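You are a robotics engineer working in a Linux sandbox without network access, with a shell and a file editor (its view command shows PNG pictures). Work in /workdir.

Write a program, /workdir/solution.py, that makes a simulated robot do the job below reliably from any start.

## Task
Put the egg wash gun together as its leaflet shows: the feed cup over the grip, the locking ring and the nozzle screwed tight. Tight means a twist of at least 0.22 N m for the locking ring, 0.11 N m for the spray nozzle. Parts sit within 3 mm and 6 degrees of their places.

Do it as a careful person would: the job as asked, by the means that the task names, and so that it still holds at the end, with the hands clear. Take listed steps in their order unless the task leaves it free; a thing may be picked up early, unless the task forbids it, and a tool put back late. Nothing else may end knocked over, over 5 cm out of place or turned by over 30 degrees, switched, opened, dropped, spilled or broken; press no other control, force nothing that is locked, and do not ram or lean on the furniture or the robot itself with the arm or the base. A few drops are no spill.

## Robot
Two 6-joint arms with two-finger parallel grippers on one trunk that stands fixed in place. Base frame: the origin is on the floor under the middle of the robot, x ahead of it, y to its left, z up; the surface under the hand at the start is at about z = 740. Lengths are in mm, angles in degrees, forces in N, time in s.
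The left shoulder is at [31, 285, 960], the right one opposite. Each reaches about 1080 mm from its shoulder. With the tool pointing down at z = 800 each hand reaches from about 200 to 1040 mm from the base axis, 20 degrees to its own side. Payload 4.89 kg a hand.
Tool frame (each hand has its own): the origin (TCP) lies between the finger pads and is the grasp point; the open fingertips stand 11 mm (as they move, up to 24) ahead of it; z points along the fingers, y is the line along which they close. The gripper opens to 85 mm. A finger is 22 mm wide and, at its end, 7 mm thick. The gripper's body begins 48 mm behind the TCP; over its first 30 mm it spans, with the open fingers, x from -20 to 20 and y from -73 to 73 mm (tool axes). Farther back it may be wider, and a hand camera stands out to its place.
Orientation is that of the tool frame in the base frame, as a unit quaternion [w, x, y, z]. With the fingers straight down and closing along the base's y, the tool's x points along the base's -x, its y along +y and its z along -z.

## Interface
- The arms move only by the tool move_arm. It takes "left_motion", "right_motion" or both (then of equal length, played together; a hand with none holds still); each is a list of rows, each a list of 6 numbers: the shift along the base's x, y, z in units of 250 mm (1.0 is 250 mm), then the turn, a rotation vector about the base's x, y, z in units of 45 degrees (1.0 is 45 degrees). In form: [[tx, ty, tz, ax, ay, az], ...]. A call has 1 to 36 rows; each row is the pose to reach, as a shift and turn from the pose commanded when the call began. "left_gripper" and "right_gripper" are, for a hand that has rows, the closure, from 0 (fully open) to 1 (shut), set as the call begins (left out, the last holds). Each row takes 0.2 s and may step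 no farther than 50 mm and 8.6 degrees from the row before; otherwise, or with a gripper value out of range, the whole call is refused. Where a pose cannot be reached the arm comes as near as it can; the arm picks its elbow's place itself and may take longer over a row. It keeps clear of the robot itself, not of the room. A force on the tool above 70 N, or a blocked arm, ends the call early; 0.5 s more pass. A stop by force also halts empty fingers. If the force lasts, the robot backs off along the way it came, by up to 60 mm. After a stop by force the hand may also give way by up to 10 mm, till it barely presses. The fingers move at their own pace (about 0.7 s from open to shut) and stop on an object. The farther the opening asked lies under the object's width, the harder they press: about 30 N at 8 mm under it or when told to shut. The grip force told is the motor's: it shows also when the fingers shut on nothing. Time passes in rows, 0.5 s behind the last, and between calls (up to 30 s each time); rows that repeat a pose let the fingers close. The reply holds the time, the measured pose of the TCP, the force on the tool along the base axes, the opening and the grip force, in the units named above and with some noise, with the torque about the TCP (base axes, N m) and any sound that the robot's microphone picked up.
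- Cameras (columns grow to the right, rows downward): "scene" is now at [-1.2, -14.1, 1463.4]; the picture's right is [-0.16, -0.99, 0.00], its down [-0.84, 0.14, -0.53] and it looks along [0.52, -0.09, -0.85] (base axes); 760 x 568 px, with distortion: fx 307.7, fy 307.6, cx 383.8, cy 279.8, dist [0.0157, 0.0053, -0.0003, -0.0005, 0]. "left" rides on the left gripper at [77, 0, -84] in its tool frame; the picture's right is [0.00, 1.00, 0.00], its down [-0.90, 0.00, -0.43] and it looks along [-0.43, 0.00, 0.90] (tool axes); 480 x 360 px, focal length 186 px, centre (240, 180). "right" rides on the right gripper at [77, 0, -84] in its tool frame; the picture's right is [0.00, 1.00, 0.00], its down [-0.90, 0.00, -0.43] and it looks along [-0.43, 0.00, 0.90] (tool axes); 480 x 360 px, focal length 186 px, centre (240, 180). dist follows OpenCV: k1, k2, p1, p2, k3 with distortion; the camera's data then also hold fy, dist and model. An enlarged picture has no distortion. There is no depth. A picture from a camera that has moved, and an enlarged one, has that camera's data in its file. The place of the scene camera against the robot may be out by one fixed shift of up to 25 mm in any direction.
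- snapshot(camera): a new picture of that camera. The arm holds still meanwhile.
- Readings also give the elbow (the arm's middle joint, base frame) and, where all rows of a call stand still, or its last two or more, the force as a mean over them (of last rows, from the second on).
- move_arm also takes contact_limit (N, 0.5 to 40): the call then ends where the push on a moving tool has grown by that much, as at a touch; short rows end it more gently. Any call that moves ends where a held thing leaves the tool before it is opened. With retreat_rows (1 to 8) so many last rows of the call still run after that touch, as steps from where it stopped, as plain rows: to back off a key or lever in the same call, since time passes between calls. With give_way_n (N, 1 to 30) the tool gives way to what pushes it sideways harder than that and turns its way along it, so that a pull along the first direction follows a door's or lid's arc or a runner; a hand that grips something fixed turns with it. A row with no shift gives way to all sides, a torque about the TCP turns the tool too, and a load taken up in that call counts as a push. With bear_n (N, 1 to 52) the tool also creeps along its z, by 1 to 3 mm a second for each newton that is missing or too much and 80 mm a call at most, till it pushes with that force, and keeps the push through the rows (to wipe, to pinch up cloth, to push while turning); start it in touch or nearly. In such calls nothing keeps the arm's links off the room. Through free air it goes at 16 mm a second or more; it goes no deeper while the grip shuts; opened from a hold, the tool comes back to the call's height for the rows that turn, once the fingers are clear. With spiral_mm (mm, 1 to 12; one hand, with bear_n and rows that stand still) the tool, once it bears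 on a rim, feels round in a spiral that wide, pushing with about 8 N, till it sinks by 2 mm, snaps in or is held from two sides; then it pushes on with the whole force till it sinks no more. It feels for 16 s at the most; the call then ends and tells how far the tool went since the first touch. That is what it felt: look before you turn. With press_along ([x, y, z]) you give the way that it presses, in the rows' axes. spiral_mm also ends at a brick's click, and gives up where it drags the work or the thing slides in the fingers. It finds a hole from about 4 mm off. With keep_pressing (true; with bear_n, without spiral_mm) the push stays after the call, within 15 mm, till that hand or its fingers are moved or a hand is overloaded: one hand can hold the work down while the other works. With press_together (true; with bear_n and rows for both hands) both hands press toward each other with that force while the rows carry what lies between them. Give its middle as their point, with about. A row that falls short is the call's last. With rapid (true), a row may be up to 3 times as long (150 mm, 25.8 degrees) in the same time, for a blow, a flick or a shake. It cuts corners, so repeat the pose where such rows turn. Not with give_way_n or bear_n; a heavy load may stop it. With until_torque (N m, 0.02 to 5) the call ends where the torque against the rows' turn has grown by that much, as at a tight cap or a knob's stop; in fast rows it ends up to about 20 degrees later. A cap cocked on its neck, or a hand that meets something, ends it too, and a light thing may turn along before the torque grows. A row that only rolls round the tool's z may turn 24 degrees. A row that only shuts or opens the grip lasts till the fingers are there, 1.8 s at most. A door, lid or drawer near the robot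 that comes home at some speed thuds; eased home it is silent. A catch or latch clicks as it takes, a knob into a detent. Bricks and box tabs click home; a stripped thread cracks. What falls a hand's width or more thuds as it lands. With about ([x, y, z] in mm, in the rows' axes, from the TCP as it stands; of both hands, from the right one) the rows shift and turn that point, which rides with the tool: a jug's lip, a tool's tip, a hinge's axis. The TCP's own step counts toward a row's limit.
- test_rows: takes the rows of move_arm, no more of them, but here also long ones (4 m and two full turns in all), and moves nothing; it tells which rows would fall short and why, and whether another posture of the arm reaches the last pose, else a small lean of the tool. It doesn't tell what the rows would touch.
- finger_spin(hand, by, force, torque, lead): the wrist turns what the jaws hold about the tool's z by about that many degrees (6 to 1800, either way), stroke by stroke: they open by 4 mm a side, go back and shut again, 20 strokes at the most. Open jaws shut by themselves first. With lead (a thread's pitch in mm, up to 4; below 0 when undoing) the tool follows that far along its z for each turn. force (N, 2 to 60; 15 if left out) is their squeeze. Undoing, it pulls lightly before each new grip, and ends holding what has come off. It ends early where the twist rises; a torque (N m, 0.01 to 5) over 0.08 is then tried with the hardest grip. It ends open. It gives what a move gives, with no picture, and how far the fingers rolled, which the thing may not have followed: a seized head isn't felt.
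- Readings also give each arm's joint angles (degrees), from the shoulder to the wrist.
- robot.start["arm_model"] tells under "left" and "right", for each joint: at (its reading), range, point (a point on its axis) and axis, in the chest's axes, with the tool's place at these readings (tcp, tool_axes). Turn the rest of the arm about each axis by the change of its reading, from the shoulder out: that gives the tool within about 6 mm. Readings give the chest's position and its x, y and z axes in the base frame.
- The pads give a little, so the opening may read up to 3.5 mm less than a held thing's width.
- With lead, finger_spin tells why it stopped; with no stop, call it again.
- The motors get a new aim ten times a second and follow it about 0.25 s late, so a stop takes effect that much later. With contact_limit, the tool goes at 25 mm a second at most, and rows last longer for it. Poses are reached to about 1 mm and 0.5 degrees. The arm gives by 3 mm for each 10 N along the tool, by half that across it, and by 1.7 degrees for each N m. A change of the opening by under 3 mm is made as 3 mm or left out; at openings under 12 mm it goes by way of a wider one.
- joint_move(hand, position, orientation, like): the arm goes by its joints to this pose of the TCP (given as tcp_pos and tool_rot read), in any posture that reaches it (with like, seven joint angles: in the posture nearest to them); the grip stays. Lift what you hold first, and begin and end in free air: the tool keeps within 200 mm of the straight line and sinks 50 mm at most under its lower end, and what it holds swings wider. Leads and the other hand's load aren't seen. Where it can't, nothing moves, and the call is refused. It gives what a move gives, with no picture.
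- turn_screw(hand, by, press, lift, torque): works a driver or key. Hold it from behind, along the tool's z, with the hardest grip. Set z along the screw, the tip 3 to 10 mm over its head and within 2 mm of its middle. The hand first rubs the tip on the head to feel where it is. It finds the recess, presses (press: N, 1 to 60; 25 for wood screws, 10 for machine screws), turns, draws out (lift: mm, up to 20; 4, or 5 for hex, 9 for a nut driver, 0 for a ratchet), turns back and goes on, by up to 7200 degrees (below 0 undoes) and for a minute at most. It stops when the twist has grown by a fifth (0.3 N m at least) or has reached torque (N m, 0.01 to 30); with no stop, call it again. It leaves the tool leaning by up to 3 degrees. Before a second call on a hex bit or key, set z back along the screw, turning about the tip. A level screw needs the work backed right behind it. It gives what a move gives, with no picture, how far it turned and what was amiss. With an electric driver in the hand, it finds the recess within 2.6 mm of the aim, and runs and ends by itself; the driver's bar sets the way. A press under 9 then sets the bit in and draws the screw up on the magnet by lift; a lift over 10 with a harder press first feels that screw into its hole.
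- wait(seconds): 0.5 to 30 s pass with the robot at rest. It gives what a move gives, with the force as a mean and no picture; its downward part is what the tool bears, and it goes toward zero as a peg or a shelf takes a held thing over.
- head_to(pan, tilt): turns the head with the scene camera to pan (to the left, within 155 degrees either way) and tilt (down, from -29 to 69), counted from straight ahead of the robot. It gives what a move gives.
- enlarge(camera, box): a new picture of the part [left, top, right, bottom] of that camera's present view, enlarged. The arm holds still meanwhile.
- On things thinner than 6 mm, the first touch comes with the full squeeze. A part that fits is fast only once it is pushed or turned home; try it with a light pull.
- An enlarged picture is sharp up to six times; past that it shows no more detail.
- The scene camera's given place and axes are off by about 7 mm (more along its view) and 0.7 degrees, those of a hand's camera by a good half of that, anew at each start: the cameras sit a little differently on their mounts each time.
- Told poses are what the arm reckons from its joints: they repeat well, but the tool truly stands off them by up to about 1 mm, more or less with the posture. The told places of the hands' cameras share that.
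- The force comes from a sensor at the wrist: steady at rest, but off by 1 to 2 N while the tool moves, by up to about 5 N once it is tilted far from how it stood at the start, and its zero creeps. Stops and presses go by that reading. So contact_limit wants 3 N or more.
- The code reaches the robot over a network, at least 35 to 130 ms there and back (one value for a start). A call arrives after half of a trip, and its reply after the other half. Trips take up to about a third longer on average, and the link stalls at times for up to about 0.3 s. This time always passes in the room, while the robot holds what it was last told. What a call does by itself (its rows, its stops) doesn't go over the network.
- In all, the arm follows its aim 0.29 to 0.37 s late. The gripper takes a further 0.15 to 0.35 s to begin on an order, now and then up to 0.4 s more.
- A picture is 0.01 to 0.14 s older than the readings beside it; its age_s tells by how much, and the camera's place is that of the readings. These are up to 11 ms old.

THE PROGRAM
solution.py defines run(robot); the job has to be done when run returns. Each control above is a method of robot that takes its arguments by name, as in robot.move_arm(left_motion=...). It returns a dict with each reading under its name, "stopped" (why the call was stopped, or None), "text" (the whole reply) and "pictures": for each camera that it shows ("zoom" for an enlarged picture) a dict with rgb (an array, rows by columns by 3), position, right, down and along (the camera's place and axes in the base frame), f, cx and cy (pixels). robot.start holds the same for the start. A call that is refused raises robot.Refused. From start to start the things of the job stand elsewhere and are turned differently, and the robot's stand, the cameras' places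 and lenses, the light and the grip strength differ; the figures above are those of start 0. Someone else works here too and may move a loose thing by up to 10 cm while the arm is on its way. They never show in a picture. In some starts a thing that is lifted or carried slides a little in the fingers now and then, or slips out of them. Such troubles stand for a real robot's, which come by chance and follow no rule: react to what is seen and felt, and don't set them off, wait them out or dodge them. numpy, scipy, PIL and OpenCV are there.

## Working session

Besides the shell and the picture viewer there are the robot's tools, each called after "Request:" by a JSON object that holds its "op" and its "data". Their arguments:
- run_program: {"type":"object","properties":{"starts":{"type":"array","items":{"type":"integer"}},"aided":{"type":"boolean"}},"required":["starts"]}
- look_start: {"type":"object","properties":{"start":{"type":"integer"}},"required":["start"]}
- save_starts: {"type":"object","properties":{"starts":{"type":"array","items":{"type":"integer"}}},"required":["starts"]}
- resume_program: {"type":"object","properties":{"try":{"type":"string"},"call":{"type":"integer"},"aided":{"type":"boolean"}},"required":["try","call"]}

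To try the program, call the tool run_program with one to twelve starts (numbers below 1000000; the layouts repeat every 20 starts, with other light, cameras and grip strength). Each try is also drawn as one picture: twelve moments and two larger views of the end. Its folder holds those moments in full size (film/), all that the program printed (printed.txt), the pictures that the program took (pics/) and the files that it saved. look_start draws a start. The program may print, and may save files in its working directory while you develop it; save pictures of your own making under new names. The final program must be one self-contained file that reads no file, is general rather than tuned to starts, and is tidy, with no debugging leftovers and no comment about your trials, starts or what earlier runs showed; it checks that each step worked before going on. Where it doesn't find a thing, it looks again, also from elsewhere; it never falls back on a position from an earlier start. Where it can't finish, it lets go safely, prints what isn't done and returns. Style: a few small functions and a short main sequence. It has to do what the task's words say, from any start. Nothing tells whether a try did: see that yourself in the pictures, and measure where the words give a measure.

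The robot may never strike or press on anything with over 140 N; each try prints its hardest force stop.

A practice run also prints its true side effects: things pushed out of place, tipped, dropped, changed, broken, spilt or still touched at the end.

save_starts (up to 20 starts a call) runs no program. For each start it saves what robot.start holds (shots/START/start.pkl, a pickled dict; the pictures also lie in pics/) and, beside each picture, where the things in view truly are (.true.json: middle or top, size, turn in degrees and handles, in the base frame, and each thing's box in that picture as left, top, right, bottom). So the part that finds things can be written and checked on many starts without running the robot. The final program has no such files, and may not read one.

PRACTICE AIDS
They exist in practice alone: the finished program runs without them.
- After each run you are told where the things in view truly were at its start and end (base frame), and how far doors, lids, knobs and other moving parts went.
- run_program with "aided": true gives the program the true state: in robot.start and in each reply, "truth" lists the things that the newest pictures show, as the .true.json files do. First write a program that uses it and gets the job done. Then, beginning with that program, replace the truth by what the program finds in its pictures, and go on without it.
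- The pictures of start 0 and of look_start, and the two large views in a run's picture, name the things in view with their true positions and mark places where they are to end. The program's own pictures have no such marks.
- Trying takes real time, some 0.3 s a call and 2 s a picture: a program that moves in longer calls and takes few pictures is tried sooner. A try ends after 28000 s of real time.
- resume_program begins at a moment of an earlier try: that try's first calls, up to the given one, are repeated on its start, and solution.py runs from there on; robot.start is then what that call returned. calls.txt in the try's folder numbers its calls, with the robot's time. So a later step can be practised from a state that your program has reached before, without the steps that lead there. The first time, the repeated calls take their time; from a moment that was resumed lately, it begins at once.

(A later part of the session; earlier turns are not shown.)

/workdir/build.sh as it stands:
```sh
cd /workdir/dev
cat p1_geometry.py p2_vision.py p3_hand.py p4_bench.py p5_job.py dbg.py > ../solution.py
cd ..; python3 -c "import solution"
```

```bash
cd /workdir; sh build.sh; wc -l dev/p*.py dev/dbg.py solution.py; cat dev/p1_geometry.py dev/p2_vision.py
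```

```text
   262 dev/p1_geometry.py
   183 dev/p2_vision.py
   175 dev/p3_hand.py
   214 dev/p4_bench.py
   324 dev/p5_job.py
    54 dev/dbg.py
  1212 solution.py
  2424 total
"""Puts the egg wash gun together: piston, spring, barrel, ring, cup, valve, nozzle.

Lengths are in mm, angles in degrees, and poses are 4 x 4 matrices in the base frame.
Things are found and measured by fitting the edges of simple solid models to the pictures.
"""
from collections import namedtuple
from contextlib import suppress
from functools import lru_cache
from itertools import permutations

import cv2
import numpy as np
from numpy.linalg import inv, norm
from scipy.optimize import least_squares
from scipy.spatial.transform import Rotation

TABLE = 740.0


# ---------------------------------------------------------------- poses and shapes

def frame(shift=(0, 0, 0), turn=(0, 0, 0)):
    pose = np.eye(4)
    pose[:3, :3] = Rotation.from_rotvec(turn, degrees=True).as_matrix()
    pose[:3, 3] = shift
    return pose


def at(x=0, y=0, z=0, yaw=0):
    return frame((x, y, z), (0, 0, yaw))


def apply(pose, points):
    return np.asarray(points, float) @ pose[:3, :3].T + pose[:3, 3]


def unit(v):
    return v / np.maximum(norm(v, axis=-1, keepdims=True), 1e-9)


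def wrap(angle):
    return (angle + 180) % 360 - 180


def bearing(v):
    return np.degrees(np.arctan2(v[1], v[0]))


def turn_of(pose):
    return Rotation.from_matrix(pose[:3, :3]).as_rotvec(degrees=True)


def pitched(angle):
    return frame(turn=(0, angle, 0))


def spun(pose, point, yaw):
    """The pose turned about the upright through the point."""
    return at(*point, yaw) @ frame(-point) @ pose


def lifted(pose, height):
    return at(z=max(0, height - pose[2, 3])) @ pose


def tool_at(point, yaw):
    """Fingers down; at yaw 0 the camera is on the robot's side."""
    return at(*point, yaw) @ pitched(180)


def yaw_of(pose):
    return bearing(pose[:2, 0])


def tilt_of(pose):
    return np.degrees(np.arccos(np.clip(pose[2, 2], -1, 1)))


def lies(pose):
    return abs(pose[2, 2]) < 0.7


def ramp(value, low, high):
    return np.clip((value - low) / (high - low), 0, 1)


def grid(span, step, axes=((1, 0, 0), (0, 1, 0))):
    steps = np.arange(-(span // step), span // step + 1) * step
    return np.stack(np.meshgrid(*[steps] * len(axes)), -1).reshape(-1, len(axes)) @ np.array(axes, float)


# A shape is a tuple of solids.
Solid = namedtuple("Solid", "z0 z1 r0 r1 sides x y half_width hole")


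def rod(z0, z1, r0, r1=None, sides=0, hole=False):
    """A round or hexagonal piece on the z axis, with radii r0 below and r1 above."""
    return Solid(z0, z1, r0, r0 if r1 is None else r1, sides, 0, 0, 0, hole)


def block(x0, x1, width, z0, z1, y=0):
    return Solid(z0, z1, (x1 - x0) / 2, (x1 - x0) / 2, 4, (x0 + x1) / 2, y, width / 2, False)


def raised(shape, dz):
    return tuple(s._replace(z0=s.z0 + dz, z1=s.z1 + dz) for s in shape)


def distance(shape, points):
    """About how far the points lie outside the shape; negative inside it."""
    outer = inner = np.inf
    for s in shape:
        x, y, z = np.abs(points[..., 0] - s.x), np.abs(points[..., 1] - s.y), points[..., 2]
        r = s.r0 if s.r0 == s.r1 else s.r0 + (s.r1 - s.r0) * ramp(z, s.z0, s.z1)
        if s.sides == 4:
            side = np.maximum(x - r, y - s.half_width)
        else:
            side = (np.maximum(x, x / 2 + y * 0.866) if s.sides == 6 else np.hypot(x, y)) - r
        ends = np.maximum(s.z0 - z, z - s.z1)
        if s.hole:
            inner = np.minimum(inner, np.maximum(side, ends - 0.4))
        else:
            outer = np.minimum(outer, np.maximum(side, ends))
    return np.maximum(outer, -inner)


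def edges_of(shape, step, eye=None):
    """Points on the shape's edges, and on its silhouette from the eye, with their directions."""
    starts, ends = [], []
    for s in shape:
        if s.sides == 4:
            corners = np.array([(1, 1), (-1, 1), (-1, -1), (1, -1)]) * (1, s.half_width / s.r0)
        else:
            n = s.sides or max(12, int(6.3 * max(s.r0, s.r1) / step))
            a = (np.arange(n) + 0.5) * 2 * np.pi / n
            corners = np.c_[np.cos(a), np.sin(a)] / np.cos(np.pi / n)

        def rims(c):
            return [np.c_[c * r + (s.x, s.y), np.full(len(c), z)] for z, r in ((s.z0, s.r0), (s.z1, s.r1))]

        starts += rims(corners)
        ends += rims(np.roll(corners, 1, 0))
        if not s.sides and eye is not None:
            cosine = (s.r0 + (s.r1 - s.r0) * (eye[2] - s.z0) / (s.z1 - s.z0)) / norm(eye[:2])
            if abs(cosine) >= 1 or s.hole:
                continue
            a = np.arctan2(eye[1], eye[0]) + np.arccos(cosine) * np.array([1, -1])
            corners = np.c_[np.cos(a), np.sin(a)]
        starts.append(rims(corners)[0])
        ends.append(rims(corners)[1])
    starts, spans = np.vstack(starts), np.vstack(ends) - np.vstack(starts)
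    counts = np.maximum(1, norm(spans, axis=1) / step).astype(int)
    line = np.repeat(np.arange(len(counts)), counts)
    share = np.concatenate([(np.arange(n) + 0.5) / n for n in counts])
    points = starts[line] + spans[line] * share[:, None]
    keep = np.sort(np.unique(points.round(1), axis=0, return_index=True)[1])
    return points[keep], unit(spans[line][keep])


@lru_cache(None)
def rims_of(shape):
    return edges_of(shape, 4)[0]


@lru_cache(None)
def bulk_of(shape):
    """Points that fill the shape."""
    rims = rims_of(shape)
    axes = [np.arange(low, high, 6) for low, high in zip(rims.min(0), rims.max(0))]
    points = np.stack(np.meshgrid(*axes), -1).reshape(-1, 3)
    return np.vstack([rims, points[distance(shape, points) <= 0]])


def top_of(shape):
    return max(s.z1 for s in shape)


def size_of(shape):
    return np.ptp(rims_of(shape), axis=0).max()


def middle_of(shape):
    return (rims_of(shape).min(0) + rims_of(shape).max(0)) / 2


def outline(shape, pose, eye, step, others=()):
    """The edges that show from the eye, in the shape's frame. Other (shape, pose) may hide some."""
    eye = apply(inv(pose), eye)
    points, ways = edges_of(shape, step, eye)
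    rays = points[:, None] + unit(eye - points)[:, None] * np.geomspace(0.3, 130, 44)[:, None]
    shows = (distance(shape, points) < 0.3) & (distance(shape, rays).min(1) > -0.08)
    for other, other_pose in others:
        shows[shows] = distance(other, apply(inv(other_pose) @ pose, rays[shows, 6:])).min(1) > -0.08
    return points[shows], ways[shows]


# ---------------------------------------------------------------- the things of the job

MOUTH = (rod(91.9, 92, 19.4), rod(91.9, 92, 12.96, sides=6, hole=True))
HEAD = (rod(72, 77, 31), rod(77, 79, 31, 29), rod(79, 91, 20), rod(91, 92, 20, 19.4),
        rod(89.5, 92, 11.3, 12.96, sides=6, hole=True), rod(73, 89.5, 11.3, sides=6, hole=True))
BODY = HEAD + (block(-35, 35, 65, 1, 72), block(35, 125, 31, 10, 46), block(40, 74, 13, 46, 57),
               block(125, 157, 57, 0, 72))
EYE = (rod(16.4, 33.1, 15.05), rod(16.4, 33.1, 9.3, sides=6, hole=True), block(13, 33.3, 15.2, 18, 31.5))
STEEL = (-0.13, -0.2, 0)

Thing = namedtuple("Thing", [
    "name", "shape",
    "tone",  # its colour against the wood, see View.tones
    "tilts",  # of its axis, in the ways that it can rest; the usual one first
    "period",  # of its yaw; 15 if it is round
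    "hold",  # when it stands: x and z of the fingertips, and its width between them
    "waist",  # when it lies: the lowest and highest z for the fingers, and its width between them
    "loose", "seat",  # its height on the gun when it is let go, and in the end
    "pitch", "twist",  # of its thread, in mm and N m
], defaults=((0,), 15) + (None,) * 6)

GUN = Thing("gun", BODY, (-0.7, 0.25, -0.15), period=360)
LEAFLET = Thing("leaflet", (block(0, 7, 420, 0, 306),), (-0.17, -0.22, 0.15), (30,), period=360)
PISTON = Thing("piston", (rod(0, 4.4, 10), rod(4.4, 50.4, 4), rod(50.4, 52.5, 4, 2.85)),
               STEEL, (0, 97), hold=(0, 32, 8), waist=(29, 50, 8), loose=66.2, seat=66.2)
SPRING = Thing("spring", (rod(0, 20, 7.2), rod(0, 20, 5.8, hole=True)),
               STEEL, (0, 90), hold=(0, 7, 14.4), waist=(2, 20, 14.4), loose=92, seat=70.6)
BARREL = Thing("pump barrel", (rod(0, 15.5, 11, sides=6), rod(15.5, 19.8, 17), rod(19.8, 38.7, 12),
                               rod(38.7, 57.8, 9.05, sides=6), rod(57.8, 59.3, 9.05, 7.75, sides=6),
                               rod(59.3, 71.2, 7.75), rod(71.2, 72.2, 7.75, 6.8), rod(68.3, 72.2, 5.3, hole=True)),
               (0.3, 0.7, -0.2), (0, 77, 100), period=60, hold=(0, 41.5, 18), waist=(41, 58, 18), loose=76.5, seat=76.5)
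RING = Thing("locking ring", (rod(0, 20.4, 24.9), rod(20.4, 21.6, 24.9, 23.85),
                              rod(18, 21.6, 12.6, hole=True), rod(0, 18, 20.3, hole=True)),
             (-0.14, -0.24, -0.28), (0, 90, 180), hold=(0, 6, 49.8), waist=(2, 20, 49.8), loose=85.7, seat=79.5,
             pitch=2, twist=0.22)
CUP = Thing("feed cup", EYE + (block(33.3, 42, 49, 0.5, 49.5), block(42, 102, 46, 2, 48)),
            (-0.55, -0.7, -0.1), period=360, hold=(66, 14, 49), loose=99, seat=99.5)
VALVE = Thing("swirl valve", (rod(0, 4.3, 3.9), rod(4.3, 14.6, 6.4), rod(14.6, 16.8, 6.4, 4.6)),
              (0.8, -0.05, -0.16), (0, 90, 180), hold=(0, 6.5, 12.8), waist=(4.5, 14.6, 12.8), loose=144.3, seat=144.3)
NOZZLE = Thing("spray nozzle", (rod(0, 23.4, 13.8), rod(23.4, 35.8, 13.8, 2.9),
                                rod(0, 1.5, 9.8, 8, hole=True), rod(1.5, 24, 8, hole=True)),
               STEEL, (90, 0), hold=(0, 12, 27.8), waist=(2, 23, 27.8), loose=143, seat=138.5, pitch=1.5, twist=0.11)
PARTS = (PISTON, SPRING, BARREL, RING, CUP, VALVE, NOZZLE)


def settled(thing, pose, point):
    """The pose shifted so that the thing is on the table, with its middle above the point."""
    lowest = apply(pose, rims_of(thing.shape))[:, 2].min()
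    return at(*(point[:2] - apply(pose, middle_of(thing.shape))[:2]), TABLE - lowest) @ pose


def resting(thing, tilt, point=(0, 0), yaw=0):
    """One of its poses on the table; a lying hexagon has its flats to the sides."""
    return settled(thing, at(yaw=yaw) @ pitched(tilt) @ at(yaw=30 * (tilt > 45)), point)


def rests(thing, tilt):
    """All the poses that look different, at this tilt."""
    yaws = range(0, 360, 15) if tilt % 180 else range(0, thing.period if thing.period > 15 else 1, 6)
    return [resting(thing, tilt, yaw=yaw) for yaw in yaws]


def gun_with(parts):
    """The shape of the gun with these parts at these heights."""
    whole = sum((raised(part.shape, height) for part, height in parts.items()), BODY)
    return tuple(s for s in whole if not s.hole) if parts else BODY


# ---------------------------------------------------------------- fitting models to pictures

class View:
    """A picture without distortion, and the pose of its camera."""

    def __init__(self, picture, mount=np.eye(4), shift=(0, 0, 0)):
        self.rgb, self.f = picture["rgb"], picture["f"]
        self.centre = np.array([picture["cx"], picture["cy"]]) - 0.5
        self.middle = np.array(self.rgb.shape[1::-1]) / 2
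        self.told = np.eye(4)
        self.told[:3] = np.c_[picture["right"], picture["down"], picture["along"], picture["position"]]
        self.pose = frame(shift) @ self.told @ mount
        self.eye = self.pose[:3, 3]
        self.image = cv2.GaussianBlur(np.sqrt(self.rgb.astype(np.float32) / 255 + 0.02), (0, 0), 0.8)

    def pixels(self, points):
        q = apply(inv(self.pose), points)
        return q[..., :2] / q[..., 2:] * self.f + self.centre

    def ground(self, uv, z):
        """The point at height z that this pixel shows."""
        ray = self.pose[:3, :3] @ np.r_[(uv - self.centre) / self.f, 1]
        return self.eye + ray * (z - self.eye[2]) / ray[2]

    def trace(self, pose, points, ways):
        """Where edge points lie in the picture, and their normals there."""
        uv = self.pixels(apply(pose, points))
        return uv, unit(self.pixels(apply(pose, points + 0.1 * ways)) - uv)[:, ::-1] * (1, -1)

    def scale(self, point):
        """Pixels per mm at that point."""
        return self.f / apply(inv(self.pose), point)[2]

    def shows(self, uv):
        return ((uv > 2) & (uv < 2 * self.middle - 3)).all(-1)

    def sample(self, uv, image=None):
        return cv2.remap(self.image if image is None else image, uv.astype(np.float32), None,
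                         cv2.INTER_LINEAR, borderMode=cv2.BORDER_REPLICATE)

    def corners(self, shape, pose):
        """For each solid, the polygon that it covers in the picture, in eighths of a pixel."""
        points = (self.pixels(apply(pose, rims_of((s,)))) for s in shape if not s.hole)
        return [cv2.convexHull(np.int32(uv * 8))[:, 0] for uv in points]

    def tones(self, window, known=()):
        """Each pixel's log R/G, log G/B and brightness against its surroundings; 0 on known (shape, pose)."""
        free = np.ones(self.rgb.shape[:2], np.uint8)
        for shape, pose in known:
            for polygon in self.corners(shape, pose):
                cv2.fillConvexPoly(free, polygon, 0, shift=3)
        free = cv2.erode(free, np.ones((9, 9)))[..., None]
        logs = np.log(cv2.GaussianBlur(self.rgb.astype(np.float32), (0, 0), 1) + 10)
        tones = logs @ np.float32([[1, 0, 0.11], [-1, 1, 0.11], [0, -1, 0.11]])
        tones = (tones - np.median(tones[free[..., 0] > 0], 0)) * free
        small = np.uint8(np.clip(tones[2::4, 2::4] * 200 + 128.5, 0, 255))
        around = cv2.medianBlur(small, int(window * self.scale(self.ground(self.middle, TABLE)) / 4) | 1)
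        return (tones - (cv2.resize(np.float32(around), free.shape[1::-1]) - 128) / 200) * free

    def contrast(self, uv, normals, floor):
        """How clearly the picture changes across these edge points and not along them, from 0 to 1."""
        across, along = (norm(self.sample(uv + way) - self.sample(uv - way), axis=2)
                         for way in (normals, normals[:, ::-1] * (1, -1)))
        return np.maximum(across - 2 * along, 0) / (across + floor)

    def nearest_edges(self, uv, normals, reach):
        """How far along each normal the picture has an edge, and how sure that is."""
        t = np.arange(-reach - 1, reach + 1.01, 0.5)
        profile = self.sample(uv[:, None] + normals[:, None] * t[:, None])
        slope, t = norm(profile[:, 2:] - profile[:, :-2], axis=2), t[2:-2]
        before, peak, after = slope[:, :-2], slope[:, 1:-1], slope[:, 2:]
        merit = np.where((peak >= before) & (peak > after), np.sqrt(peak) * np.exp(-(t / reach) ** 2), 0)
        i = np.arange(len(uv)), merit.argmax(1)
        offset = t[i[1]] + 0.25 * (before[i] - after[i]) / np.minimum(before[i] - 2 * peak[i] + after[i], -1e-6)
        weight = np.where((merit[i] > 0) & self.shows(uv), np.minimum(peak[i] / 0.04, 1) ** 2, 0)
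        return np.where(weight > 0, offset, 0), weight


def search(view, shape, poses, shifts, step, others=()):
    """The one of these poses, at one of these shifts, whose outline lies best on edges."""
    best = (-1, poses[0])
    for pose in poses:
        points, ways = outline(shape, pose, view.eye, max(step, 1.5), others)
        if len(points) < 8:
            continue
        pick = np.linspace(0, len(points) - 1, min(len(points), 150)).astype(int)
        normals = view.trace(pose, points[pick], ways[pick])[1] * max(1, 0.6 * step * view.scale(pose[:3, 3]))
        scores = view.contrast(view.pixels(apply(pose, points[pick]) + shifts[:, None]), normals, 0.05).mean(1)
        if scores.max() > best[0]:
            best = (scores.max(), frame(shifts[scores.argmax()]) @ pose)
    return best[1]


def refine(view, shape, pose, slack, others=(), axes=np.eye(4)):
    """Draws the outline onto the nearest edges. slack tells how far it may shift along and turn about the axes."""
    free = np.flatnonzero(slack)
    stiffness = np.diag((2 / np.array(slack, float)[free]) ** 2)
    pivot = frame(pose[:3, 3] - axes[:3, 3]) @ axes

    def moved(values):
        change = np.zeros(6)
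        change[free] = values
        return pivot @ frame(change[:3], change[3:]) @ inv(pivot) @ pose

    x = np.zeros(len(free))
    for reach in (5, 4, 3, 2, 2):
        points, ways = outline(shape, moved(x), view.eye, max(0.6, 3 / view.scale(pose[:3, 3])), others)
        if len(points) < 8:
            break
        uv, normals = view.trace(moved(x), points, ways)
        offset, sure = view.nearest_edges(uv, normals, reach)
        slopes = np.array([((view.pixels(apply(moved(x + 0.01 * e), points)) - uv) * normals).sum(1) / 0.01
                           for e in np.eye(len(x))]).T
        dx = np.zeros(len(x))
        for _ in range(5):
            weighted = slopes.T * sure / (1 + ((slopes @ dx - offset) * 3 / reach) ** 2) ** 2
            dx = np.linalg.solve(weighted @ slopes + stiffness, weighted @ offset - stiffness @ x)
        x += dx
    return moved(x)


def match(view, shape, pose, others=()):
    """How much of the outline lies on edges, from 0 to 1."""
    scale = view.scale(pose[:3, 3])
    uv, normals = view.trace(pose, *outline(shape, pose, view.eye, max(0.6, 3 / scale), others))
    shows = view.shows(uv)
    if shows.sum() < max(8, len(uv) / 4):
        return 0
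    near = uv + normals * np.linspace(-1, 1, 5)[:, None, None] * max(0.7, 0.4 * scale)
    return view.contrast(near, normals * max(1, 0.3 * scale), 0.01).max(0)[shows].mean()


def best_of(fits):
    return max(fits, key=lambda fit: fit[0], default=(0, None))


def fit(view, shape, pose, span, turn, others=()):
    """Fits a shape that rests within span mm and turn degrees of the pose: (match, pose)."""
    step, turn_step = max(0.8, span / 14), max(3, turn / 12)
    turned = [spun(pose, apply(pose, middle_of(shape)), yaw) for yaw in grid(turn, turn_step, [[1]])[:, 0]]
    poses = [refine(view, shape, start, (3, 3, 0, 0, 0, min(turn, turn_step)), others)
             for start in (pose, search(view, shape, turned, grid(span, step), step, others))]
    exact, blocks = (tuple(s for s in shape if (s.sides == 4) == kind) for kind in (False, True))
    if exact and blocks:  # the blocks' edges are rounded, so the other pieces have the last word
        poses = [refine(view, exact, pose, (1, 1, 0, 0, 0, 1.5), [*others, (blocks, pose)]) for pose in poses]
    return best_of((match(view, shape, pose, others), pose) for pose in poses)


def overlay(view, evidence, shape, pose):
    """Slides the shape's silhouette to where it best covers the evidence: (score, pose)."""
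    polygons = view.corners(shape, pose)
    band = int(8 * view.scale(pose[:3, 3])) + 1
    low, high = np.vstack(polygons).min(0) // 8 - band, np.vstack(polygons).max(0) // 8 + band + 1
    mask = np.zeros((high - low)[::-1], np.float32)
    for polygon in polygons:
        cv2.fillConvexPoly(mask, np.int32(polygon - low * 8), 1, shift=3)
    reach = int(0.4 * max(mask.shape))
    patch = cv2.getRectSubPix(evidence, (high - low + 2 * reach).tolist(), ((low + high - 1) / 2).tolist())
    surplus = cv2.matchTemplate(patch, 2 * mask - cv2.dilate(mask, np.ones((2 * band + 1,) * 2)), cv2.TM_CCORR)
    scores = np.sqrt(np.maximum(surplus / mask.sum(), 0)) * cv2.matchTemplate(patch, mask, cv2.TM_CCOEFF_NORMED)
    _, score, _, corner = cv2.minMaxLoc(scores)
    middle = apply(pose, middle_of(shape))
    return score, frame(view.ground(view.pixels(middle) + corner - reach, middle[2]) - middle) @ pose


def spot(view, tones, thing, poses, count=4):
    """Where the thing may rest in one of these poses, by colour and silhouette: [(score, pose)]."""
    strength, along = norm(tones, axis=2) + 1e-6, tones @ np.float32(unit(np.array(thing.tone)))
    alike = np.float32(ramp(along, 0, norm(thing.tone)) * ramp(along / strength, 0.6, 0.9))
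    evidence = np.float32(alike + (1 - alike) * ramp(strength, 0.04, 0.16) / 2)
    middle = middle_of(thing.shape)
    size = np.median(np.ptp(rims_of(thing.shape), axis=0)) * view.scale(view.ground(view.middle, TABLE)) / 3.5
    blobs = cv2.GaussianBlur(alike, (0, 0), size) - cv2.GaussianBlur(alike, (0, 0), 2.5 * size)
    peaks = np.argwhere((blobs > 0.07) & (blobs == cv2.dilate(blobs, np.ones((int(5 * size) | 1,) * 2))))
    found = []
    for peak in sorted(peaks, key=lambda p: -blobs[tuple(p)]):
        point = view.ground(peak[::-1], apply(poses[0], middle)[2])
        if 200 < point[0] < (1000 if thing is LEAFLET else 880) and abs(point[1]) < 460 and len(found) < count:
            pose = best_of(overlay(view, evidence, thing.shape, at(*point[:2]) @ pose) for pose in poses)[1]
            found.append(overlay(view, evidence, thing.shape, pose))
    return found
```

```bash
cd /workdir; cat dev/p3_hand.py dev/p4_bench.py
```

```text
# ---------------------------------------------------------------- the hands

class Failed(Exception):
    """A step did not work."""


CAMERA = np.array([[0, -0.902, -0.431, 77], [1, 0, 0, 0], [0, -0.431, 0.902, -84], [0, 0, 0, 1]])
WRIST = (block(-20, 20, 80, -100, -48), rod(-200, -98, 38), rod(-300, -200, 50),
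         block(-55, -30, 36, -123, -83), block(35, 99, 44, -120, -83))


def fingertips(opening):
    """How far the fingertips stand ahead of the TCP."""
    return 24.3 - 13.3 * (max(opening - 5, 0) / 80) ** 2.2


def fingers(opening):
    """The shape of the fingers and their links, in the tool frame."""
    tip, side = fingertips(opening), opening / 2
    return tuple(solid for way in (1, -1) for solid in (
        block(-11, 11, 7, tip - 38, tip, way * (side + 3.5)), block(-11, 11, 8, tip - 38, tip - 6, way * (side + 10)),
        block(-17, 17, 30, tip - 62, tip - 40, way * (side + 18)),
        block(-20, 20, 20, -95, tip - 62, way * (55 + opening / 10))))


class Hand:
    """One arm with its gripper and its camera."""

    def __init__(self, robot, name):
        self.robot, self.name = robot, name
        self.side = 1 if name == "left" else -1
        self.shoulder = np.add(robot.start["arm_model"][name]["point"][0], robot.start["chest position"])
        self.mount = np.eye(4)  # the camera's true pose against its told one
        self.load, self.held = None, None  # the part in the fingers, and its pose in the tool frame
        self.asked = 85  # the opening that was asked for
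        self.mishaps = 0
        self.read(robot.start)

    def read(self, reply):
        w, x, y, z = reply[self.name + "_tool_rot"]
        self.pose = frame(reply[self.name + "_tcp_pos"], Rotation.from_quat([x, y, z, w]).as_rotvec(True))
        self.opening = reply[self.name + "_opening"]
        return reply

    def holds(self):
        return self.opening > self.asked + 2

    def wrist(self, point, z):
        """For a tool at this point with this z: the axes of the two joints before the last, and where they meet."""
        out = (point - 242 * z - self.shoulder)[:2]
        across = at(yaw=bearing(out) + self.side * np.degrees(np.arcsin(134 / max(norm(out), 150))))[:3, 1]
        outward = unit(np.cross(z, across))
        return across, outward, point - 242 * z - 100 * outward

    def roll(self, tool):
        """The angle of the last joint."""
        outward = self.wrist(tool[:3, 3], tool[:3, 2])[1]
        return np.degrees(np.arctan2(np.cross(outward, tool[:3, 0]) @ tool[:3, 2], -outward @ tool[:3, 0]))

    def rolled(self, point, z=(0, 0, -1), roll=0):
        """The tool's pose at this point with this z and this angle of the last joint."""
        tool, z = frame(point), unit(np.array(z, float))
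        x = -self.wrist(tool[:3, 3], z)[1]
        tool[:3, :3] = np.c_[x, np.cross(z, x), z]
        return tool @ at(yaw=-roll)

    def reaches(self, tool):
        across, _, joint = self.wrist(tool[:3, 3], tool[:3, 2])
        out, up = np.cross(joint - self.shoulder, across)[2], (joint - self.shoulder)[2]
        from_other = norm((apply(tool, (0, 0, -242)) - self.shoulder * (1, -1, 1))[:2])
        return (out > 90 and np.hypot(out, up) < 795 and from_other > 330
                and abs(across @ tool[:3, 2]) < 0.85 and abs(self.roll(tool)) < 171)

    def gap(self, tool, opening, points):
        """How far the hand at this pose stays from the points and from the table."""
        across, _, joint = self.wrist(tool[:3, 3], tool[:3, 2])
        housings = joint + np.outer((0, 127), self.side * across)
        return min(distance(WRIST + fingers(opening), apply(inv(tool), points)).min(),
                   distance(self.load.shape, apply(inv(tool @ self.held), points)).min() if self.load else np.inf,
                   norm(points[::5, None] - housings, axis=2).min() - 70,
                   apply(tool, rims_of(WRIST))[:, 2].min() - TABLE - 5, joint[2] - TABLE - 80)

    def path(self, start, goal, step=40):
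        """Poses along a straight line, with the last joint kept within its range."""
        ends = [np.r_[tool[:3, 3], tool[:3, 2], self.roll(tool)] for tool in (start, goal)]

        def line(n):
            return [self.rolled(s[:3], s[3:6], s[6]) for s in np.linspace(*ends, n + 1)]

        rough = line(10)
        turn = max(norm(turn_of(b @ inv(a))) for a, b in zip(rough, rough[1:])) * 10
        return line(int(max(norm(goal[:3, 3] - start[:3, 3]) / step, turn / 7.5)) + 1)[1:]

    def play(self, poses, **options):
        """Plays the poses; returns why the arm stopped, if it did."""
        for first in range(0, len(poses), 20):
            batch = poses[first:first + 20] + [poses[first:first + 20][-1]] * 2
            rows = [[*(p - self.pose)[:3, 3] / 250, *turn_of(p @ inv(self.pose)) / 45] for p in batch]
            try:
                reply = self.read(self.robot.move_arm(**{self.name + "_motion": np.array(rows).tolist()}, **options))
            except self.robot.Refused as refusal:
                raise Failed(f"a move was refused: {refusal}") from refusal
            if norm((self.pose - batch[-1])[:3, 3]) > 3 and not reply["stopped"]: note("   off", self.name, self.pose, batch[-1], "roll", self.roll(batch[-1]), len(batch))  # dev
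            if reply["stopped"] or norm((self.pose - batch[-1])[:3, 3]) > 15:
                return reply["stopped"] or "the arm fell short"
        return None

    def move(self, *goals, step=40):
        poses = [self.pose]
        for goal in goals:
            if np.abs(goal - poses[-1]).max() > 1e-3:
                poses += self.path(poses[-1], goal, step) + [goal]
        stopped = self.play(poses[1:])
        if stopped:
            raise Failed(stopped)

    def feel(self, goal, step=5):
        """Goes slowly to the goal, or until it touches something."""
        return self.play(self.path(self.pose, goal, step), contact_limit=6)

    def rise(self, height, step=15):
        self.move(at(z=height) @ self.pose, step=step)

    def travel(self, goal, height):
        """Up to this height, across, and down to the goal."""
        self.move(self.within_reach(lifted(self.pose, height)), self.within_reach(lifted(goal, height)), goal)

    def grip(self, opening):
        self.asked = float(np.clip(opening, 0, 85))
        self.play([self.pose], **{self.name + "_gripper": 1 - self.asked / 85})

    def look(self, point, size):
        """An enlarged picture whose height spans about this size around the point."""
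        q = apply(inv(self.pose @ CAMERA @ self.mount), point)
        half = np.array([4, 3]) * np.clip(round(186 * size / q[2] / 6), 10, 60)
        middle = np.clip(np.round((240, 180) + 186 * q[:2] / q[2]), half, (480, 360) - half)
        reply = self.robot.enlarge(camera=self.name, box=[int(v) for v in (*middle - half, *middle + half)])
        view = View(reply["pictures"]["zoom"], self.mount)
        view.tool = view.told @ inv(CAMERA)
        view.hand = [(fingers(self.opening), view.tool)] + ([(self.load.shape, view.tool @ self.held)] if self.load else [])
        return view

    def calibrate(self, gun):
        """Finds how the camera sits on the hand from several views of the gun's mouth."""
        mouth, sights = apply(gun, (0, 0, 92)), []
        for roll, height, back in ((0, 200, -30), (-70, 200, -70), (-70, 70, 0), (-25, 70, -30), (25, 70, 0),
                                   (70, 70, -30), (70, 150, -70), (35, 200, 10)):
            self.move(self.within_reach(self.rolled(mouth + (0, 0, height), roll=roll) @ at(back)))
            view = self.look(mouth, 80)
            poses = [frame(unit(view.eye - mouth) * depth) @ gun for depth in range(-18, 19, 3)]
            pose = refine(view, MOUTH, search(view, MOUTH, poses, grid(18, 0.8), 0.8), (5, 5, 5, 0, 0, 3))
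            note("cal", self.name, match(view, MOUTH, pose), pose)  # dev
            if match(view, MOUTH, pose) > 0.6:
                sights.append((view.told, apply(inv(view.pose) @ pose, (0, 0, 92))))

        def errors(x):
            pairs = [(apply(inv(told @ frame(x[:3], x[3:6])), (*x[6:], mouth[2])), seen) for told, seen in sights]
            misses = [(*(e[:2] - s[:2] * e[2] / s[2]), 0.3 * (e[2] - s[2])) for e, s in pairs]
            return np.r_[np.ravel(misses), 0.2 * x[3:6]]

        best = least_squares(errors, np.r_[np.zeros(6), mouth[:2]], loss="cauchy", f_scale=0.3)
        note("mount", best.x, np.abs(best.fun).max())  # dev
        if np.sum(norm(best.fun[:-3].reshape(-1, 3), axis=1) < 0.6) < 6:
            raise Failed("the views of the gun's mouth did not agree")
        self.mount = frame(best.x[:3], best.x[3:6])

    def within_reach(self, tool):
        """The pose, or the nearest one that the arm reaches on the line to its shoulder."""
        way = np.r_[unit((tool[:3, 3] - self.shoulder)[:2]), 0]
        for shift in sorted(range(-300, 200, 10), key=abs):
            if self.reaches(frame(way * shift) @ tool):
                return frame(way * shift) @ tool
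        raise Failed("a place is out of reach")


# ---------------------------------------------------------------- finding things

HIGH = TABLE + 330  # from this height on a hand clears everything
RASTER = np.array([(x, y, TABLE) for y, way in ((300, 1), (100, -1), (-100, 1), (-300, -1))
                   for x in (280, 440, 600, 760)[::way]])
SEEN = 0.43  # the least match of a thing that is searched for
THERE = 0.3  # the least match of a thing whose place is known


def attempt(step, tries, mend):
    """Tries the step so many times, and mends things in between."""
    for count in range(1, tries + 1):
        try:
            if count > 1:
                mend()
            return step(count > 1)
        except Failed as error:
            note("FAILED", error)  # dev
            if count == tries:
                raise


def find_leaflet(view):
    """The pose of the leaflet in the head camera's picture, or None."""
    poses = [resting(LEAFLET, *LEAFLET.tilts, yaw=yaw) for yaw in range(-60, 70, 4)]
    score, pose = best_of(spot(view, view.tones(1200), LEAFLET, poses))
    note("leaflet", score)  # dev
    if score < 0.45:
        return None
    middle = apply(pose, middle_of(LEAFLET.shape))
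    poses = [frame(unit(view.eye - middle) * depth) @ spun(pose, middle, yaw)
             for yaw in range(-10, 11, 2) for depth in range(-30, 31, 15)]
    pose = refine(view, LEAFLET.shape, search(view, LEAFLET.shape, poses, grid(28, 4), 5), (20, 20, 20, 0, 0, 5))
    return frame(view.ground(view.pixels(pose[:3, 3]), TABLE) - pose[:3, 3]) @ pose


class Bench:
    """The two hands, and what is known of the things on the table."""

    def __init__(self, robot):
        self.robot = robot
        self.hands = Hand(robot, "left"), Hand(robot, "right")
        self.busy = self.hands[0]  # the hand that last took a part
        self.places = {}  # the poses of the things on the table
        self.built = {}  # the heights of the parts on the gun
        self.unsure = []  # shape and pose of a part that may be on the gun
        self.upset = set()  # the parts that may have been tipped over
        self.spots = []  # points that are known to be on the table
        self.searches = 0

    def shape_of(self, thing):
        return gun_with(self.built) if thing is GUN else thing.shape

    def model_of(self, thing):
        """The shape to look for: the gun's mouth shows until the barrel covers it."""
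        return self.shape_of(thing) if BARREL in self.built else thing.shape

    def tilts_of(self, thing):
        return thing.tilts if thing in self.upset else thing.tilts[:1]

    def known(self, *but):
        return [(self.shape_of(thing), pose) for thing, pose in self.places.items() if thing not in but] + self.unsure

    def cloud(self, *but):
        return np.vstack([apply(pose, bulk_of(shape)) for shape, pose in self.known(*but)] + [(0, 0, 0)])

    def vacant(self, points, *but):
        return all(distance(shape, apply(inv(pose), points)).min() > 4 for shape, pose in self.known(*but))

    def in_sight(self, tool, point, *but):
        return self.vacant(np.linspace(point, (tool @ CAMERA)[:3, 3], 40), *but)

    def free_spot(self, part):
        cloud = self.cloud(part)[:, :2]
        return max(self.spots, key=lambda spot: min(norm(cloud - spot, axis=1).min(), 160) - norm(spot - (480, 0)) / 10)

    def hand_for(self, point):
        return max(self.hands, key=lambda hand: (hand.load is not None, hand.side * point[1]))

    def park(self, hand):
        rest = tool_at((330, hand.side * 620, HIGH + 30), 0)
        if norm(hand.pose - rest) > 10:
            hand.travel(rest, rest[2, 3])

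    def go(self, hand, goal):
        """Takes the hand over everything to the goal, or to as low above it as there is room."""
        self.park(self.hands[hand is self.hands[0]])
        cloud = self.cloud()

        def lowest(poses_at, height):
            while height < HIGH + 30 and any(hand.gap(pose, hand.opening, cloud) < 12 for pose in poses_at(height)):
                height += 20
            return height

        goal = lifted(goal, lowest(lambda z: [lifted(goal, z)], goal[2, 3]))
        above = lifted(goal, TABLE + top_of(self.shape_of(GUN)) + 35)
        least = max(above[2, 3], hand.pose[2, 3])
        hand.travel(above, lowest(lambda z: hand.path(lifted(hand.pose, z), lifted(goal, z)), least))
        if above[2, 3] > goal[2, 3] and hand.feel(goal):
            raise Failed("the hand met something on its way down")

    def overview(self, point, size, hand=None):
        hand = hand or self.hand_for(point)
        self.go(hand, hand.within_reach(hand.rolled((*point[:2], HIGH))))
        return hand.look(point, size)

    def close_view(self, thing, point, yaw=None):
        """A picture of the point from above; with a yaw, one that looks aslant in about that direction."""
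        hand, size = self.hand_for(point), size_of(self.model_of(thing)) + 60
        over = (*point[:2], np.clip(TABLE + size, TABLE + 150, HIGH))
        roll, back = (0, 0) if yaw is None else (hand.roll(tool_at(over, yaw)), 70)
        tools = [hand.within_reach(hand.rolled(over, roll=np.clip(wrap(roll + turn), -160, 160)) @ at(back))
                 for turn in (0, 40, -40, 80, -80, 130, -130)]
        self.go(hand, max(tools, key=lambda tool: self.in_sight(tool, point, thing)))
        return hand.look(point, size)

    def survey(self):
        """Finds the leaflet and the gun, calibrates the hands' cameras, and finds the parts."""
        for hand in self.hands:
            self.park(hand)
        for pan, tilt in ((0, 48), (15, 42), (-15, 54)):
            self.robot.head_to(pan=pan, tilt=tilt)
            box = [0, 0, *self.robot.start["pictures"]["scene"]["rgb"].shape[1::-1]]
            view = View(self.robot.enlarge(camera="scene", box=box)["pictures"]["zoom"])
            leaflet = find_leaflet(view)
            if leaflet is not None:
                self.places[LEAFLET] = leaflet
                break
        guns = spot(view, view.tones(600, self.known()), GUN, rests(GUN, 0))
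        note("scene leaflet", leaflet, truth(LEAFLET), "gun", [(round(g[0], 2), fmt(g[1])) for g in guns])  # dev
        if leaflet is not None:
            self.confirm(LEAFLET, leaflet, 60)
        if guns:
            self.places[GUN] = best_of(guns)[1]
        self.find_gun(moved=True)
        for hand in self.hands:
            attempt(lambda again: self.calibrate(hand), 3, self.find_gun)
        self.sweep(PARTS, RASTER)
        middles = [apply(pose, middle_of(shape))[:2] for shape, pose in self.known(LEAFLET)]
        self.spots = [share * a + (1 - share) * b for a, b in permutations(middles, 2) for share in (0.5, 0.8)]

    def calibrate(self, hand):
        self.overview(apply(self.places[GUN], (0, 0, 92)), 300, hand)
        hand.calibrate(self.places[GUN])

    def find_gun(self, moved=False):
        if not self.find(GUN, moved):
            raise Failed("the gun was not found")

    def find(self, thing, moved=False):
        """Looks for the thing where it last was, then around there, then everywhere, and tells whether it found it."""
        last = self.places.pop(thing, None)
        if last is not None and (moved or not self.confirm(thing, last)):
            self.sweep([thing], [apply(last, middle_of(thing.shape))], 360)
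        if thing not in self.places:
            self.sweep([thing], RASTER + self.searches % 2 * np.array([50, 70, 0]))
            self.searches += 1
        if thing not in self.places:
            self.upset.add(thing)
        return thing in self.places

    def sweep(self, things, points, size=260):
        """Looks for the things around these points."""
        candidates, tried = [], []
        for point in points:
            view = self.overview(point, size)
            tones = view.tones(200, self.known() + view.hand)
            candidates += [(score, thing, pose) for thing in things for tilt in self.tilts_of(thing)
                           for score, pose in spot(view, tones, thing, rests(thing, tilt))]
            keep("sweep", things[0], view, self.places)  # dev
        for score, thing, pose in sorted(candidates, key=lambda candidate: -candidate[0]):
            middle = apply(pose, middle_of(thing.shape))
            new = all(other is not thing or norm(point - middle) > 8 for other, point in tried)
            if thing not in self.places and score > 0.12 and new and self.vacant(middle) and len(tried) < 2 * len(things) + 6:
                tried.append((thing, middle))
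                note("candidate", thing, score, tilt_of(pose))  # dev
                with suppress(Failed):
                    self.confirm(thing, pose)

    def confirm(self, thing, pose, span=14):
        """Takes a close look whether the thing is at about this pose, and notes where it is."""
        shape = self.model_of(thing)
        view = self.close_view(thing, apply(pose, middle_of(shape)))
        if self.tilts_of(thing) in ((0,), LEAFLET.tilts):
            score, pose = fit(view, shape, pose, span, {15: 0, 60: 30}.get(thing.period, 15), self.known(thing) + view.hand)
        else:
            score, pose = self.identify(thing, apply(pose, middle_of(shape)), view)
        note("confirm", thing, score, pose, truth(thing)); shot("confirm " + thing.name, view, shape, pose); keep("confirm", thing, view, pose)  # dev
        found = score > SEEN and self.vacant(apply(pose, middle_of(shape)), thing)
        if found:
            self.places[thing] = pose
        return found

    def identify(self, thing, point, view):
        """Tells which way up and which way round a part rests, from this view and two slanting ones: (match, pose)."""
        def fitted(view, pose, span, turn):
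            turn *= lies(pose) or thing.period > 15
            return fit(view, thing.shape, pose, span, turn, self.known(thing) + view.hand)

        fits = [best_of(fitted(view, resting(thing, tilt, point, yaw), 18, 30) for yaw in range(0, 360 if tilt % 180 else 1, 60))
                for tilt in self.tilts_of(thing)]
        score, best = best_of(fits)
        if score < THERE + 0.05:
            return score, best
        point = apply(best, middle_of(thing.shape))
        poses = [pose for _, pose in fits]
        poses += [spun(pose, apply(pose, middle_of(thing.shape)), 180) for pose in poses if lies(pose)]
        views = [view] + [self.close_view(thing, point, bearing(best[:2, 2]) + turn) for turn in (0, 180)]
        verdicts = [[fitted(view, pose, 12, 9) for view in views] for pose in poses]
        for pose, v in zip(poses, verdicts): note("  guess %.0f %.0f" % (tilt_of(pose), bearing(pose[:2, 2])), *[f[0] for f in v])  # dev
        for v in views[1:]: keep("aslant%d" % views.index(v), thing, v, best)  # dev
        return best_of((np.mean([score for score, _ in fits]), best_of(fits)[1]) for fits in verdicts)
```

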